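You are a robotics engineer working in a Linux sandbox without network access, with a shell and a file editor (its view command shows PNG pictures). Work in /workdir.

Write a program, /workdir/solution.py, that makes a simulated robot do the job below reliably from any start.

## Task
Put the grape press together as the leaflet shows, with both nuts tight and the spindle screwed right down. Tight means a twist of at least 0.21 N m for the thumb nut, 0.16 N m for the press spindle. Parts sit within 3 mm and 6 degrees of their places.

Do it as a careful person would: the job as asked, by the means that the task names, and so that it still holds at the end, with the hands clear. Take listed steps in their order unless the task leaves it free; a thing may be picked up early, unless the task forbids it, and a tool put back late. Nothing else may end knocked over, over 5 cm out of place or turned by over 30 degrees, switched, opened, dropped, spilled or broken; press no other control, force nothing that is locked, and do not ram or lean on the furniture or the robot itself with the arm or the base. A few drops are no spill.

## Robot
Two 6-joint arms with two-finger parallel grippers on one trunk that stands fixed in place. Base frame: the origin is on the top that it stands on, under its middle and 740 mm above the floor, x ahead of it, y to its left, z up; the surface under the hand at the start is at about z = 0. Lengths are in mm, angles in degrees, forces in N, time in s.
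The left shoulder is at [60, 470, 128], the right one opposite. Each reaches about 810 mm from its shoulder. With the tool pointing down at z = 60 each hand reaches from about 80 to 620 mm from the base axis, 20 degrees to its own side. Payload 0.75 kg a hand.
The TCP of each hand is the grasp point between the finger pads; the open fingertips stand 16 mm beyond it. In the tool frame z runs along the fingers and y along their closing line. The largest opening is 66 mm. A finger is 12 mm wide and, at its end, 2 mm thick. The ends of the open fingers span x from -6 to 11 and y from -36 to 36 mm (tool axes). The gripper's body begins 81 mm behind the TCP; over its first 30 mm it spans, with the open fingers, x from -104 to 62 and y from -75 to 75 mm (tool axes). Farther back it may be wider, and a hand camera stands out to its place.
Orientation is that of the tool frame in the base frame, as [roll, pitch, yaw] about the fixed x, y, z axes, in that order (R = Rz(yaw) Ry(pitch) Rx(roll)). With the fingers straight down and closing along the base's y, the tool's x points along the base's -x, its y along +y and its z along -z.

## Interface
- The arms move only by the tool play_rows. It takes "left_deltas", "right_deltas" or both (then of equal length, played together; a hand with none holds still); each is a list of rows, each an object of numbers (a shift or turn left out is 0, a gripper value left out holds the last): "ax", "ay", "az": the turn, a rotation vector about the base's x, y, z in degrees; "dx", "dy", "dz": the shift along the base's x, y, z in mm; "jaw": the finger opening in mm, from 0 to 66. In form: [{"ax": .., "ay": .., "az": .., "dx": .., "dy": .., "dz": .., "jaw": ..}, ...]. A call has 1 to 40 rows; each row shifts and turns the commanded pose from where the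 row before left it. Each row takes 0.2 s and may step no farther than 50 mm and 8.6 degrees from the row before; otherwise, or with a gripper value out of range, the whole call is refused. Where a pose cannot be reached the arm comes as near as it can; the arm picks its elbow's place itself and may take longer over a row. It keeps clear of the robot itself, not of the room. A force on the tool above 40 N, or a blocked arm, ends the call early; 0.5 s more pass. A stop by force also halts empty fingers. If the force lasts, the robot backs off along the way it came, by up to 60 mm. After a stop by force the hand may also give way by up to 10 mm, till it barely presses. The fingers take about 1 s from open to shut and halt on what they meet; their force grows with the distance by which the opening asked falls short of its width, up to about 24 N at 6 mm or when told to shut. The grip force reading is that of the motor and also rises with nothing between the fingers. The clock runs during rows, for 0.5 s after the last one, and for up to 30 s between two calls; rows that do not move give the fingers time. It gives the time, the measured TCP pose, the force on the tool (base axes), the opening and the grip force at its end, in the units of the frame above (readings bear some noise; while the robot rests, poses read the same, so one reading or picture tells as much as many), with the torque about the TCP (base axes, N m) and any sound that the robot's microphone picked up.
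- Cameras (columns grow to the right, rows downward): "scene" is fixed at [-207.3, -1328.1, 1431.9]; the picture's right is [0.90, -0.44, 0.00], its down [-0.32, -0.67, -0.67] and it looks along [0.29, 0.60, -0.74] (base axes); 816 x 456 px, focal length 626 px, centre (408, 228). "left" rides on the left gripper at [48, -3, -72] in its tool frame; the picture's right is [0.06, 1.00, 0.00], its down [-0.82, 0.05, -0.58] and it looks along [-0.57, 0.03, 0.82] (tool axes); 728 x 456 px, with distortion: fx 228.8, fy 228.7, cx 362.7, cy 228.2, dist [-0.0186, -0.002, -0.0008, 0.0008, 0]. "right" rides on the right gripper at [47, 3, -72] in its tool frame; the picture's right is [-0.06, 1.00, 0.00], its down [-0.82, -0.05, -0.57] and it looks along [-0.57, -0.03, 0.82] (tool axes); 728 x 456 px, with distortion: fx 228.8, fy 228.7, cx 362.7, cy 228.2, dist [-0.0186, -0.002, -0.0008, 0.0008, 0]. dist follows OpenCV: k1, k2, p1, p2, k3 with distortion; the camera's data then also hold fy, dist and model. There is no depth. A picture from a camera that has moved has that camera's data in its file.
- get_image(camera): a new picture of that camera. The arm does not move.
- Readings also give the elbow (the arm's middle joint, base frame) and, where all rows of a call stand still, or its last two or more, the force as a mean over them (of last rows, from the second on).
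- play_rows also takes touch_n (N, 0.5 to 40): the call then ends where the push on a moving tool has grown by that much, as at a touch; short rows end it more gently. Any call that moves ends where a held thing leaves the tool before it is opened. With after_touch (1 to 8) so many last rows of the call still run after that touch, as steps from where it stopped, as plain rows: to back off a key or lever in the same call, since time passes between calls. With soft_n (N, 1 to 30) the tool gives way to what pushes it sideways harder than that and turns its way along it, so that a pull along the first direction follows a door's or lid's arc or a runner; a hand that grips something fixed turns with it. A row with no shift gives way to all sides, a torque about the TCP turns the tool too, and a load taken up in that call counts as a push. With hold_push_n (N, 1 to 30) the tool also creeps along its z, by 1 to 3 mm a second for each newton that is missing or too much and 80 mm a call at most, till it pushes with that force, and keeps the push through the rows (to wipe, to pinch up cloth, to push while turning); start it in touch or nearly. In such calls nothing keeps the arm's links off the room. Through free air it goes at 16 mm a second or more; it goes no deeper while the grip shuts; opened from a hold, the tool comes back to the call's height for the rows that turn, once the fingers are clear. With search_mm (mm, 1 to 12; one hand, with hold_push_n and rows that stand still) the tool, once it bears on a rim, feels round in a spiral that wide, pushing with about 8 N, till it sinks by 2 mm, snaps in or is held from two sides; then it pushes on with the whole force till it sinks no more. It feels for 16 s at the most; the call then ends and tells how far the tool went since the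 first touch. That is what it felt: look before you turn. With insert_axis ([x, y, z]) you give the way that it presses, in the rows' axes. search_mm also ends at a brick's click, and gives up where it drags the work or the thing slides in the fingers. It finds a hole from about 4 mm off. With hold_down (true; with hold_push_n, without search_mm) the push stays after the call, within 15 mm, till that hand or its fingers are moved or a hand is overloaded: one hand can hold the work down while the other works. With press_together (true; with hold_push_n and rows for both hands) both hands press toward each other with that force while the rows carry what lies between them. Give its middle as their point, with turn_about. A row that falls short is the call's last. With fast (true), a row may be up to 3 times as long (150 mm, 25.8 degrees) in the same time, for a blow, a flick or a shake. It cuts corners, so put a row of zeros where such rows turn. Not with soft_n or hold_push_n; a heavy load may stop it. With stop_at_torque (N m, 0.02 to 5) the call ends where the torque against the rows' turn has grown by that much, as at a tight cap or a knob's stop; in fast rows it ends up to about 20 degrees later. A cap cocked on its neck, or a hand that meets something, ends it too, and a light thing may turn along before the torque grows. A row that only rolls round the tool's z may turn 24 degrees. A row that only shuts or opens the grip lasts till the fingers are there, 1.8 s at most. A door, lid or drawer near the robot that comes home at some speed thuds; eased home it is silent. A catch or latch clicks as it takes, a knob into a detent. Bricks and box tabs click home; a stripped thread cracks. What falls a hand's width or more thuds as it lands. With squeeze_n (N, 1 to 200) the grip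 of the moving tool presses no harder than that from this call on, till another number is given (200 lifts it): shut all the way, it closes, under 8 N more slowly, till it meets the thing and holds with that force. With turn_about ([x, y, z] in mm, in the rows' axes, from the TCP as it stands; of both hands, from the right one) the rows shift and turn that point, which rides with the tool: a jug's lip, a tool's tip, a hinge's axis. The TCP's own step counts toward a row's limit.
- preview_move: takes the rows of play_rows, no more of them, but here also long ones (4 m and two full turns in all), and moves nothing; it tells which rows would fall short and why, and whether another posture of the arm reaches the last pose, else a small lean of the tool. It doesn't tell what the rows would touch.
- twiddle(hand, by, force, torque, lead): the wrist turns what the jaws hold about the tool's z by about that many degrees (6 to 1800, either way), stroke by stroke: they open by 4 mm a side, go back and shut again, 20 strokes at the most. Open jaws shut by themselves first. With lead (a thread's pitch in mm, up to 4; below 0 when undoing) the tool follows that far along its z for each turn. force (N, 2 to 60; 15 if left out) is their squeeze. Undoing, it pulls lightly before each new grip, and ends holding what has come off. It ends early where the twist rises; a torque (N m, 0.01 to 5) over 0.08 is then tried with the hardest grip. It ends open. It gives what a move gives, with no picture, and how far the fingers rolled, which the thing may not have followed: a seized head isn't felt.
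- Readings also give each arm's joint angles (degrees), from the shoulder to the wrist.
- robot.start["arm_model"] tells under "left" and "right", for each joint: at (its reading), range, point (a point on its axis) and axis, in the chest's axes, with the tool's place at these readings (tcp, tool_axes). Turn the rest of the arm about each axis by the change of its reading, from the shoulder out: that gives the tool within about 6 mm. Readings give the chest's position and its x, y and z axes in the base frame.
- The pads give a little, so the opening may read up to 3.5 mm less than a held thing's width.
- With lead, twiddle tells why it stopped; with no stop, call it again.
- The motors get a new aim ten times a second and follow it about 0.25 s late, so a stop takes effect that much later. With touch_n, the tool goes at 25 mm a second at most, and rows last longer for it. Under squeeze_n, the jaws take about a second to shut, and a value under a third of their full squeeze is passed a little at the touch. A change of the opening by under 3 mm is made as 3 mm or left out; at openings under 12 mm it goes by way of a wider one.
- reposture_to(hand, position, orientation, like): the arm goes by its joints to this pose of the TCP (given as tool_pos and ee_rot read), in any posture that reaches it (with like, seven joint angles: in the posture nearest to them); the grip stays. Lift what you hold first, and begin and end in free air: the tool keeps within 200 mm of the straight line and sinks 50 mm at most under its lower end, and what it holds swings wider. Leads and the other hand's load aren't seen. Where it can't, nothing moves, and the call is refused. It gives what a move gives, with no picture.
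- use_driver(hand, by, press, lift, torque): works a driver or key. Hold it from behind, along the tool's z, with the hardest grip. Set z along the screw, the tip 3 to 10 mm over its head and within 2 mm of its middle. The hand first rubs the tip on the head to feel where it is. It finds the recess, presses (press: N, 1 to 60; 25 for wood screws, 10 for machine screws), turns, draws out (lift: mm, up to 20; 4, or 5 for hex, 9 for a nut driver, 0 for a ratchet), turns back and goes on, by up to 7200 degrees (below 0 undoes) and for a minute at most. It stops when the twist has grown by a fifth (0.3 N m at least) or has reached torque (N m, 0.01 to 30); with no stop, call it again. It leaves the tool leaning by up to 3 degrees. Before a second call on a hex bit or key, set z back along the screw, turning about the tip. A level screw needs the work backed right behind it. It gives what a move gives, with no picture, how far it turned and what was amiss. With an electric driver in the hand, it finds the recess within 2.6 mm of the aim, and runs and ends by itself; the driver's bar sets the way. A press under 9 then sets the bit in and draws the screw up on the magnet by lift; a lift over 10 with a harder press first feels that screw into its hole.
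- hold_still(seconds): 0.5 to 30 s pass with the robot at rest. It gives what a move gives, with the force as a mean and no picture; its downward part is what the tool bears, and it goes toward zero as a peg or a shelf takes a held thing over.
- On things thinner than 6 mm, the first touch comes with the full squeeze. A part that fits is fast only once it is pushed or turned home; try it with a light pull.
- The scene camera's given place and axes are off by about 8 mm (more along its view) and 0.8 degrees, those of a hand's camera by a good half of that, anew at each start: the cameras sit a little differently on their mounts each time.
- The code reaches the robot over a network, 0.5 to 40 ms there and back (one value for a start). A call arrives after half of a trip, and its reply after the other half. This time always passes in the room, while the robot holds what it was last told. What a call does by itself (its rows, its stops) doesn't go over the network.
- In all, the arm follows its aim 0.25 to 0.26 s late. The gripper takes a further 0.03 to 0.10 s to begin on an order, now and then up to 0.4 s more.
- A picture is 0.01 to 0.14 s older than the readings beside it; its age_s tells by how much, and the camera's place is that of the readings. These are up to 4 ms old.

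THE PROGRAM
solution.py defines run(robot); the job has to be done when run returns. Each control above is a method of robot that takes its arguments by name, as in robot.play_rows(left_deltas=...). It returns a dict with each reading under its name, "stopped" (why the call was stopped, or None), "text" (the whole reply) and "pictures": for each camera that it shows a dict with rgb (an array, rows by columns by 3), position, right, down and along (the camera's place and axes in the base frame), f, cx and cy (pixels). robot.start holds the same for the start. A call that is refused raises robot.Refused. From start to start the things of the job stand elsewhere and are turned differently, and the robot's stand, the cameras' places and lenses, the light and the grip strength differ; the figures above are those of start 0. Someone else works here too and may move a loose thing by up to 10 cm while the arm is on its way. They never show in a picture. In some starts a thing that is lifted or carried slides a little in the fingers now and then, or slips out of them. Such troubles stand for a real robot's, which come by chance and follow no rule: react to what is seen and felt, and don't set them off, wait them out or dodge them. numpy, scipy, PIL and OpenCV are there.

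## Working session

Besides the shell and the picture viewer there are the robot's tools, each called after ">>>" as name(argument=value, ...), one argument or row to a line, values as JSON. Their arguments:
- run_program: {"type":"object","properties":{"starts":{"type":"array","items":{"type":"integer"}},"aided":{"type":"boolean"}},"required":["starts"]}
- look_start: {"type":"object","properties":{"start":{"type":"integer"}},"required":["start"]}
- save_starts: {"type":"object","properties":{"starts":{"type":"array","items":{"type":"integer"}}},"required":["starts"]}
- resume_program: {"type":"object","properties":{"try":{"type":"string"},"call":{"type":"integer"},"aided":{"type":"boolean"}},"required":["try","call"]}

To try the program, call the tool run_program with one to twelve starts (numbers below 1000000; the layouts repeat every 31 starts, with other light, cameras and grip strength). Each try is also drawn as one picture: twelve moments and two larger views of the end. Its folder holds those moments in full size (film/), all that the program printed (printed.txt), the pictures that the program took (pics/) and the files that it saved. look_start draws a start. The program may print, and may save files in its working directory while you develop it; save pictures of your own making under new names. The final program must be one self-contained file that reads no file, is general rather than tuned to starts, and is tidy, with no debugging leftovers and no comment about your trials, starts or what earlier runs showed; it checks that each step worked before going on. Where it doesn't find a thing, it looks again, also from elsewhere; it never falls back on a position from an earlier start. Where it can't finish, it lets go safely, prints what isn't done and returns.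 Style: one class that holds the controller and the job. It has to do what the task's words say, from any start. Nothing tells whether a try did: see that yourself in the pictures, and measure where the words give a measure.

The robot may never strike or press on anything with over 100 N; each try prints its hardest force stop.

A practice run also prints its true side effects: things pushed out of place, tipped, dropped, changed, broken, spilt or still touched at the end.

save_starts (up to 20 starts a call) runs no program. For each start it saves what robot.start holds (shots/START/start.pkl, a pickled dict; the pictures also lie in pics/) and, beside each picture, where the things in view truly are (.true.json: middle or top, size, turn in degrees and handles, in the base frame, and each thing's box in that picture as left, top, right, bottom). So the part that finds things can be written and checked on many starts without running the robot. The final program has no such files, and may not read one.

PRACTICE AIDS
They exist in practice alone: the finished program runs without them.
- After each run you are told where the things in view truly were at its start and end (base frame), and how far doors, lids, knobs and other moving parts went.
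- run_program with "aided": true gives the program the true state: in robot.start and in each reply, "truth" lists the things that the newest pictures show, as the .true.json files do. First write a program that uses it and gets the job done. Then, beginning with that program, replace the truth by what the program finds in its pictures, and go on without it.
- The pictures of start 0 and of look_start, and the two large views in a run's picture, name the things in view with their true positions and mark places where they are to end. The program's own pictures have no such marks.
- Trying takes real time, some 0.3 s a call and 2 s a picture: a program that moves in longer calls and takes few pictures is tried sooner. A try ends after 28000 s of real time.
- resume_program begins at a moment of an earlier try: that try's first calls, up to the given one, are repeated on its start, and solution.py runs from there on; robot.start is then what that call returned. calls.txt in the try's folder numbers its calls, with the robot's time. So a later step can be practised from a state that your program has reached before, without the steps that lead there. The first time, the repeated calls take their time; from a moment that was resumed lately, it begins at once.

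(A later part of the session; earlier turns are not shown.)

```bash
cd /workdir; wc -l src/*; ls; ls runs 2>/dev/null | tail
```

```text
   179 src/a_geo.py
   115 src/b_shape.py
     7 src/build.sh
   109 src/c_parts.py
   297 src/d_see.py
   135 src/e_hand.py
   227 src/f_move.py
     7 src/fix1024.txt
   200 src/g_look.py
   401 src/h_handle.py
   131 src/i_screw.py
   275 src/j_job.py
     5 src/s0.py
     7 src/s1.py
     6 src/s2.py
    22 src/s3.py
   110 src/x_dev.py
    14 src/x_prev.py
    65 src/x_survey.py
  2312 total
__pycache__
dev
pics
runs
shots
solution.py
src
start0
tmp
042_start43
042_start6
043_start10
043_start11
043_start3
043_start4
043_start43
043_start5
043_start8
043_start9
```

```bash
cd /workdir/src; cat a_geo.py b_shape.py c_parts.py
```

```text
"""Puts the grape press together with two arms, guided by the hand cameras.

Lengths are in mm and angles in degrees. A pose is a 4x4 matrix, in the base frame unless said otherwise.
"""
from contextlib import suppress
from functools import cache
from itertools import chain, product
from types import SimpleNamespace as Record

import cv2
import numpy as np
from scipy.optimize import least_squares, linear_sum_assignment
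from scipy.spatial.transform import Rotation


# ---------------------------------------------------------------- poses

def frame(place=(0, 0, 0), turn=(0, 0, 0)):
    pose = np.eye(4)
    pose[:3, :3] = cv2.Rodrigues(np.radians(np.array(turn, float)))[0]
    pose[:3, 3] = place
    return pose


def shift(x=0.0, y=0.0, z=0.0):
    return frame((x, y, z))


def about(axis, angle):
    """The turn about the x, y or z axis (0, 1, 2); an array of angles gives an array of poses."""
    pose = np.zeros(np.shape(angle) + (4, 4)) + np.eye(4)
    i, j = (axis + 1) % 3, (axis + 2) % 3
    pose[..., i, i] = pose[..., j, j] = np.cos(np.radians(angle))
    pose[..., j, i] = np.sin(np.radians(angle))
    pose[..., i, j] = -pose[..., j, i]
    return pose


def pointing(yaw, lean=0.0):
    """A tool that points down, its camera facing yaw and its fingers swung toward there by lean."""
    return about(2, yaw) @ about(1, 180 - lean)


def inverse(pose):
    return np.linalg.inv(pose)


def carry(pose, points):
    return np.asarray(points, float) @ np.swapaxes(pose[..., :3, :3], -1, -2) + (
        pose[..., None, :3, 3] if np.ndim(points) > 1 else pose[..., :3, 3])


def twist(pose):
    """A pose as its shift and its rotation vector."""
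    return np.concatenate([pose[..., :3, 3], Rotation.from_matrix(pose[..., :3, :3]).as_rotvec(degrees=True)], -1)


def between(a, b, share):
    turn = frame(turn=share * twist(inverse(a) @ b)[3:])
    return shift(*(share * (b[:3, 3] - a[:3, 3]))) @ a @ turn


def level(pose):
    """The pose set down flat on the table."""
    return shift(*pose[:2, 3]) @ about(2, heading(pose[:, 0]))


def heading(vector):
    return np.degrees(np.arctan2(vector[1], vector[0]))


def tilt(pose):
    return np.degrees(np.arccos(np.clip(pose[2, 2], -1, 1)))


def wrapped(angle, period=360):
    return (angle + period / 2) % period - period / 2


def length(vectors):
    return np.linalg.norm(vectors, axis=-1)


def apart(a, b):
    """The level distance between two poses."""
    return length(a[:2, 3] - b[:2, 3])


# ---------------------------------------------------------------- the arm
# Joints: waist, shoulder, elbow, forearm roll, wrist pitch, wrist roll.

SHOULDER = {"left": shift(60, 470, 128), "right": shift(60, -470, 128)}
UPPER_ARM, FOREARM, HAND = shift(60, 0, 300), shift(300), shift(200) @ about(1, 90)
JOINT_LOW = {"left": np.array([-75, -95, 24, -120, 15, -168]), "right": np.array([-64, -95, 24, -120, 15, -168])}
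JOINT_HIGH = {"left": np.array([64, 66, 165, 120, 121, 168]), "right": np.array([75, 66, 165, 120, 121, 168])}
JOINT_MIDDLE = np.array([0, 10, 70, 0, 90, 0])
# Friction and weight keep a joint off its aim. These are first guesses at the aim's lead while a joint turns back and on,
# and what each mm of reach adds to it, and a heavy part in the hand to that.
LEAD = np.array([[-0.13, -1.0, -0.7, -0.15, -0.3, -0.2], [0.13, -0.2, -0.1, 0.15, 0.15, 0.2]])
LEAD_PER_MM, LOAD_PER_MM = np.array([[[-0.0024], [0]], [[-0.0014], [-0.0007]]]) * (0, 1, 0, 0, 0, 0)
SMALLEST_TURN = np.array([0.04, 0.1, 0.06, 0.25, 0.3, 0.25])
# A calibration holds six joint offsets, six joint gains, the shoulder's shift and the camera's twist.
CALIBRATION_SPREAD = np.r_[1.5, 1.5, 1.5, 4, 2, 4, [0.006] * 6, 1.5, 1.5, 1.5, 4, 4, 10, 0.5, 0.5, 0.5]


def links(side, joints):
    """The poses of the elbow, the wrist and the tool."""
    q = np.moveaxis(np.asarray(joints, float), -1, 0)
    elbow = SHOULDER[side] @ about(2, q[0]) @ about(1, q[1]) @ UPPER_ARM @ about(1, q[2] - 90)
    wrist = elbow @ about(0, q[3]) @ FOREARM @ about(1, q[4])
    return elbow, wrist, wrist @ about(0, q[5]) @ HAND


def solve(side, tool):
    """The joint angles of a tool pose; beyond reach they are those of the stretched arm."""
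    wrist = inverse(SHOULDER[side]) @ tool @ inverse(HAND)
    x, y, z = wrist[:3, 3]
    out, upper, fore = np.hypot(x, y), length(UPPER_ARM[:3, 3]), FOREARM[0, 3]
    span = np.hypot(out, z)
    rise = np.arctan2(z, out) + np.arccos(np.clip((upper ** 2 + span ** 2 - fore ** 2) / (2 * upper * span), -1, 1))
    shoulder = heading(UPPER_ARM[[0, 2], 3]) - np.degrees(rise)
    pitch = -heading((out - upper * np.cos(rise), z - upper * np.sin(rise)))
    m = (about(2, heading((x, y))) @ about(1, pitch)).T @ wrist
    return np.array([heading((x, y)), shoulder, pitch - shoulder + 90, heading((-m[2, 0], m[1, 0])),
                     np.degrees(np.arccos(np.clip(m[0, 0], -1, 1))), heading((m[0, 2], m[0, 1]))])


def joint_room(side, joints):
    return np.minimum(joints - JOINT_LOW[side], JOINT_HIGH[side] - joints).min(-1)


def joint_errors(joints, calibration):
    return calibration[:6] + calibration[6:12] * (joints - JOINT_MIDDLE)


def true_links(side, joints, calibration):
    return [shift(*calibration[12:15]) @ pose for pose in links(side, joints + joint_errors(joints, calibration))]


def rows_between(pose, goal):
    """Rows that lead from one commanded pose to another, rounded as the robot does it, and the pose they end in."""
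    def step():
        return np.r_[goal[:3, 3] - pose[:3, 3], twist(goal @ inverse(pose))[3:]]

    rows = []
    for parts in range(int(max(length(step().reshape(2, 3)) / (49, 8.5))) + 1, 0, -1):
        row = np.r_[(step()[:3] / parts).round(1), (step()[3:] / parts).round(2)]
        pose = frame(pose[:3, 3] + row[:3], row[3:]) @ shift(*-pose[:3, 3]) @ pose
        rows.append(dict(zip(("dx", "dy", "dz", "ax", "ay", "az"), row.tolist())))
    return rows, pose


def calibrated(mounts, sightings):
    """The calibration of each arm and the pan's pose that best explain the sightings of the pan and the fingers.

    A sighting is a side, its joints (None for the fingers), the pose in the camera frame and its weights."""
    def unpack(values):
        return {"left": values[:21], "right": values[21:42]}, shift(*values[42:44]) @ about(2, values[44])

    def misses(values):
        calibrations, pan = unpack(values)
        cameras = {side: mounts[side] @ frame(own[15:18], own[18:]) for side, own in calibrations.items()}
        errors = [values[:42] / np.tile(CALIBRATION_SPREAD, 2)]
        for (side, of_pan), (joints, seen, weights) in groups.items():
            pose = cameras[side] @ seen
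            if of_pan:
                pose = inverse(pan) @ true_links(side, joints, calibrations[side])[2] @ pose
            error = (weights @ twist(inverse(pose))[..., None])[..., 0]
            errors.append((error / (1 + np.square(error).sum(1, keepdims=True) / 30) ** 0.35).ravel())
        return np.concatenate(errors)

    groups, start = {}, np.zeros(45)
    for side, joints, seen, weights in sightings:
        groups.setdefault((side, joints is not None), []).append((joints, seen, weights))
        if joints is not None:
            pan = links(side, joints)[2] @ mounts[side] @ seen
            start[42:] = *pan[:2, 3], heading(pan[:, 0])
    groups = {key: [np.array(column) for column in zip(*rows)] for key, rows in groups.items()}
    return unpack(least_squares(misses, start, x_scale=np.r_[np.tile(CALIBRATION_SPREAD, 2), 5, 5, 1], ftol=1e-5).x)


# ---------------------------------------------------------------- solids
# A solid is (pose, half sizes, bore): a box where bore is None, else a drum or tube about its z.

def box(x, y, z, pose=np.eye(4)):
    """A box between the given pairs of coordinates."""
    span = np.array([x, y, z], float)
    return pose @ frame(span.mean(1)), np.ptp(span, axis=1) / 2, None


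def drum(radius, z, pose=np.eye(4), bore=0.0):
    return box((-radius, radius), (-radius, radius), z, pose)[:2] + (bore,)


def placed(pose, solids):
    return [(pose @ own, half, bore) for own, half, bore in solids]


def gaps(points, solids, horizon=80.0):
    """Each point's distance from the nearest solid, up to the horizon; below zero inside one."""
    nearest = np.full(len(points), horizon)
    low, high = points.min(0) - horizon, points.max(0) + horizon
    for pose, half, bore in solids:
        extent = np.abs(pose[:3, :3]) @ half
        if (pose[:3, 3] + extent < low).any() or (pose[:3, 3] - extent > high).any():
            continue
        local = np.abs(pose[:3, :3].T @ (points - pose[:3, 3]).T)
        out = local - half[:, None]
        if bore is not None:
            radius = np.hypot(local[0], local[1])
            out = np.stack([np.maximum(radius - half[0], bore - radius) if bore else radius - half[0], out[2]])
        nearest = np.minimum(nearest, np.sqrt((np.maximum(out, 0) ** 2).sum(0)) + np.minimum(out.max(0), 0))
    return nearest


def hidden(eye, points, solids):
    """Which points a solid hides from the eye."""
    distance = length(eye - points)
    rays = (eye - points) / distance[:, None]
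    along, blocked = np.full(len(points), 1.0), np.zeros(len(points), bool)
    for _ in range(18):
        gap = gaps(points + np.minimum(along, distance)[:, None] * rays, solids)
        blocked |= gap < -0.05
        along += np.maximum(gap, 1 + 0.12 * along)
    return blocked


# ---------------------------------------------------------------- edges
# Edges are rows of a point and the unit tangent there.

def line(a, b, step=2.5):
    a, b = np.array(a, float), np.array(b, float)
    size = length(b - a)
    along = np.linspace(min(1.5 / size, 0.25), 1 - min(1.5 / size, 0.25), int(np.clip(size / step, 3, 30)))
    return np.c_[a + along[:, None] * (b - a), np.tile((b - a) / size, (len(along), 1))]


def circle(radius, z, x=0.0, y=0.0):
    angle = np.linspace(0, 2 * np.pi, int(np.clip(2.5 * radius, 12, 90)), endpoint=False)
    cos, sin = np.cos(angle), np.sin(angle)
    return np.c_[x + radius * cos, y + radius * sin, 0 * cos + z, -sin, cos, 0 * cos]


def rectangle(x, y, z):
    corners = [(x, y, z), (-x, y, z), (-x, -y, z), (x, -y, z)]
    return np.vstack([line(corners[k - 1], corners[k]) for k in range(4)])


def uprights(x, y, z):
    return np.vstack([line((i * x, j * y, z[0]), (i * x, j * y, z[1])) for i, j in product((-1, 1), (-1, 1))])


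def moved(pose, edges):
    return np.c_[carry(pose, edges[:, :3]), edges[:, 3:] @ pose[:3, :3].T]


def flanks(solid, eye):
    """The two straight outlines of a drum as the eye sees it."""
    pose, (radius, _, half), _ = solid
    x, y, _ = carry(inverse(pose), eye)
    spread = np.degrees(np.arccos(min(radius / np.hypot(x, y), 1)))
    side = line((radius, 0, -half), (radius, 0, half))
    return np.vstack([moved(pose @ about(2, heading((x, y)) + turn), side) for turn in (-spread, spread)])


def outline(centre, radius, eye):
    """A ball as the eye sees it."""
    x, y, z = eye - centre
    return moved(shift(*centre) @ about(2, heading((x, y))) @ about(1, heading((z, np.hypot(x, y)))), circle(radius, 0))


# ---------------------------------------------------------------- shapes

def shape(solids, edges, drums=(), balls=(), period=0, patch=None):
    """A thing's solids and what shows of it: sharp edges, the flanks of drums and the outlines of balls.

    It looks the same after a turn by period about its z (0: by any). The patch is a tint, a height and the
    flat figure by which it is found on the table."""
    return Record(solids=list(solids), edges=np.vstack(edges), drums=list(drums), balls=list(balls), period=period,
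                  patch=patch, rest=np.eye(4), holes=None, thread=None)


def joined(members):
    """Several shapes, each given with its pose, as one."""
    return shape([solid for own, pose in members for solid in placed(pose, own.solids)],
                 [moved(pose, own.edges) for own, pose in members],
                 [solid for own, pose in members for solid in placed(pose, own.drums)],
                 [(carry(pose, centre), radius) for own, pose in members for centre, radius in own.balls])


def visible_edges(own, eye):
    edges = np.vstack([own.edges] + [flanks(solid, eye) for solid in own.drums]
                      + [outline(centre, radius, eye) for centre, radius in own.balls])
    return edges[~hidden(eye, edges[:, :3], own.solids)]


# ---------------------------------------------------------------- the parts
# Each part's origin is the middle of its underside, as it stands in the press.

FLOOR, RING_TOP, POST_TOP, STUD_TOP, POCKET_RADIUS, POST_RADIUS = 24.0, 38.0, 156.0, 188.0, 70.45, 115.0
PLATE_SEAT, HOOP_SEAT, BEAM_SEAT, NUT_SEAT, SPINDLE_SEAT = 40.5, 100.0, 150.0, 168.0, 127.0
FLAT = (-20, 20)


def pan_shape():
    tangent = np.tan(np.radians(15))
    pocket = np.vstack([line((57.8, -57.8 * tangent, RING_TOP), (57.8, 57.8 * tangent, RING_TOP), 6),
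                        line((82.15, -82.15 * tangent, RING_TOP), (82.15, 82.15 * tangent, RING_TOP), 8),
                        moved(shift(POCKET_RADIUS), rectangle(6.4, 14.3, RING_TOP))[::2]])
    rim = np.vstack([circle(95.3, RING_TOP), circle(100.4, RING_TOP)])
    edges = [moved(about(2, 30 * k), pocket) for k in range(12)]
    edges.append(rim[(np.abs(rim[:, 1]) > 18) & ((np.abs(rim[:, 0]) > 20) | (rim[:, 1] > 0))])
    solids = [drum(83.6, (0, RING_TOP), bore=58.3), drum(100.5, (0, RING_TOP), bore=95.3), drum(100, (0, FLOOR)),
              box((-17.4, 17.4), (-121, -100), (10, RING_TOP))]
    posts = []
    for side in (-1, 1):
        post = shift(side * POST_RADIUS)
        edges += [line((side * 17.4, -101, RING_TOP), (side * 17.4, -121, RING_TOP)),
                  moved(post, rectangle(16, 15.7, RING_TOP - 1.8))]
        solids.append(box((-16, 16), (-15.6, 15.6), (0, RING_TOP - 1.9), post))
        posts += [drum(7.5, (RING_TOP, POST_TOP), post), drum(4, (POST_TOP, STUD_TOP), post)]
    patch = [drum(101, FLAT), box((-131, 131), (-15, 15), FLAT), box((-17, 17), (-121, 0), FLAT)]
    return shape(solids + posts, edges, posts, period=360, patch=("red", RING_TOP, patch))


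def turned_shape(steps, tint, bore=None):
    """A stack of drums, each given by its radius and the height of its top."""
    tops = [0] + [top for _, top in steps]
    drums = [drum(radius, (tops[k], top)) for k, (radius, top) in enumerate(steps)]
    edges = [circle(radius, z) for k, (radius, top) in enumerate(steps) for z in (tops[k], top)]
    edges += [circle(bore, tops[-1])] if bore else []
    return shape(drums, edges, drums, patch=(tint, max(steps)[1], [drum(max(steps)[0], FLAT)]))


def brick_shape(x, y, height, period, tint, more=()):
    return shape([box((-x, x), (-y, y), (0, height))],
                 [rectangle(x, y, height), rectangle(x, y, 0), uprights(x, y, (0, height)), *more],
                 period=period, patch=(tint, height, [box((-x, x), (-y, y), FLAT)]))


def beam_shape():
    beam = brick_shape(131.8, 15.8, 18, 180, "red", [circle(14, 28), circle(6.2, 28)]
                       + [circle(4.5, 18, side * POST_RADIUS) for side in (-1, 1)]
                       + [line((-70, y, z), (70, y, z)) for y, z in product((-15.8, 15.8), (0, 18))])
    beam.drums = [drum(14, (18, 28))]
    beam.solids += beam.drums
    return beam


def stud_shape():
    """A stud with the beam's end round it, in the pan's frame."""
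    stud, faces = drum(4, (NUT_SEAT, STUD_TOP - 1), shift(POST_RADIUS)), (BEAM_SEAT, NUT_SEAT)
    edges = [line((85, y, z), (131.3, y, z), 2) for y, z in product((-15.3, 15.3), faces)]
    edges += [line((131.3, -15.3, z), (131.3, 15.3, z), 2) for z in faces] + 2 * [circle(3, STUD_TOP, POST_RADIUS)]
    return shape([box((0, 131.3), (-15.3, 15.3), faces), stud], edges, 2 * [stud])


def spindle_shape():
    bar = shift(z=BAR_HEIGHT) @ about(0, 90)
    drums = [drum(4.7, (1, 21)), drum(5.7, (23, 51)), drum(13.2, (51, 79.5)), drum(4.35, (-41, 41), bar)]
    knobs = [drum(5, (side * 43, side * 53), bar) for side in (-1, 1)]
    return shape(drums + knobs, 2 * [circle(13.2, 51), circle(13.2, 79.5), circle(3.4, 0)], drums,
                 2 * [((0, side * 48, BAR_HEIGHT), 8) for side in (-1, 1)], 180)


def at_rest(own, rest, period, patch):
    """A shape as it lies on the table; rest is its pose there."""
    lying = joined([(own, rest)])
    lying.period, lying.patch, lying.rest = period, patch, rest
    return lying


BAR_HEIGHT = 70.0
PAN, BEAM, STUD, SPINDLE = pan_shape(), beam_shape(), stud_shape(), spindle_shape()
DRAIN = turned_shape([(56.5, 12), (8.4, 33.3)], "warm")
PLATE = turned_shape([(62.5, 12), (16.9, 82), (12, 85)], "warm")
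NUT = turned_shape([(8, 4), (15, 14)], "warm", 4.1)
BEAM.holes, NUT.holes = np.array([(-POST_RADIUS, 0, 0), (POST_RADIUS, 0, 0)]), np.zeros((1, 3))
HOOP = shape([drum(84, (0, 18), bore=80), drum(84, (14, 18), bore=65.2)], [circle(84, 18), circle(65.2, 18), circle(84, 0)],
             period=30, patch=("dark", 18, [drum(84, FLAT, bore=65)]))
STAVE = shape([box((-14, 14), (-6, 6), (2.3, 87.7)), box((-12.55, 12.55), (-4.55, 4.55), (0, 90))],
              [rectangle(12.55, 4.55, 90), rectangle(14, 6, 87.7), rectangle(14, 6, 2.3), uprights(14, 6, (2.3, 87.7))],
              period=180)
RACK = brick_shape(72, 45, 25.5, 180, "warm")
SLOTS = [shift(x, y, 6) for x, y in product((-46, 0, 46), (-27, 27))]
POCKETS = [about(2, 30 * k) @ shift(POCKET_RADIUS, 0, FLOOR) @ about(2, 90) for k in range(12)]
FULL_RACK = at_rest(joined([(RACK, np.eye(4))] + [(STAVE, slot) for slot in SLOTS]), np.eye(4), 180, RACK.patch)
FITTED_HOOP = at_rest(HOOP, shift(z=HOOP_SEAT), 0, ("dark", HOOP_SEAT + 18, HOOP.patch[2]))
BLOCK = brick_shape(29.7, 29.7, 59.5, 90, "warm", [circle(7.2, 59.5)])
SPINDLE_REST = shift(z=13.2) @ about(1, 90) @ shift(z=-BAR_HEIGHT)
LYING_SPINDLE = at_rest(SPINDLE, SPINDLE_REST, 360, ("dark", 13, [drum(7.5, FLAT, shift(0, y)) for y in (-48, 48)]))
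LYING_STAVES = [at_rest(STAVE, shift(z=z) @ about(2, yaw) @ about(axis, 90) @ shift(z=-45), 180,
                        ("warm", 2 * z, [box((-45, 45), (-y, y), FLAT)])) for axis, yaw, y, z in ((0, 90, 14, 6), (1, 0, 6, 14))]
SHEET = shift(z=1) @ about(1, -60) @ shift(150.5)
LEAFLET = shape([box((-150, 150), (-211, 211), (-20, 0), SHEET)], [moved(SHEET, rectangle(150.5, 211.5, 0))], period=50,
                patch=("pale", 12, [box((7, 40), (-211, 211), FLAT)]))


def finger_shape(gap):
    """The outlines of the fingertips, in the tool frame."""
    outlines = (((-0.4, 0, 16), (9.1, 0, 16)), ((9.1, 2.3, 16), (14.6, 12, -9.1)), ((-0.4, 0, 16), (-17.2, 4.8, -28.5)))
    return shape([], [line(*(np.add(ends, (0, gap / 2 - 0.1, 0)) * (1, side, 1)), 1.5)
                      for ends in outlines for side in (-1, 1)])
```

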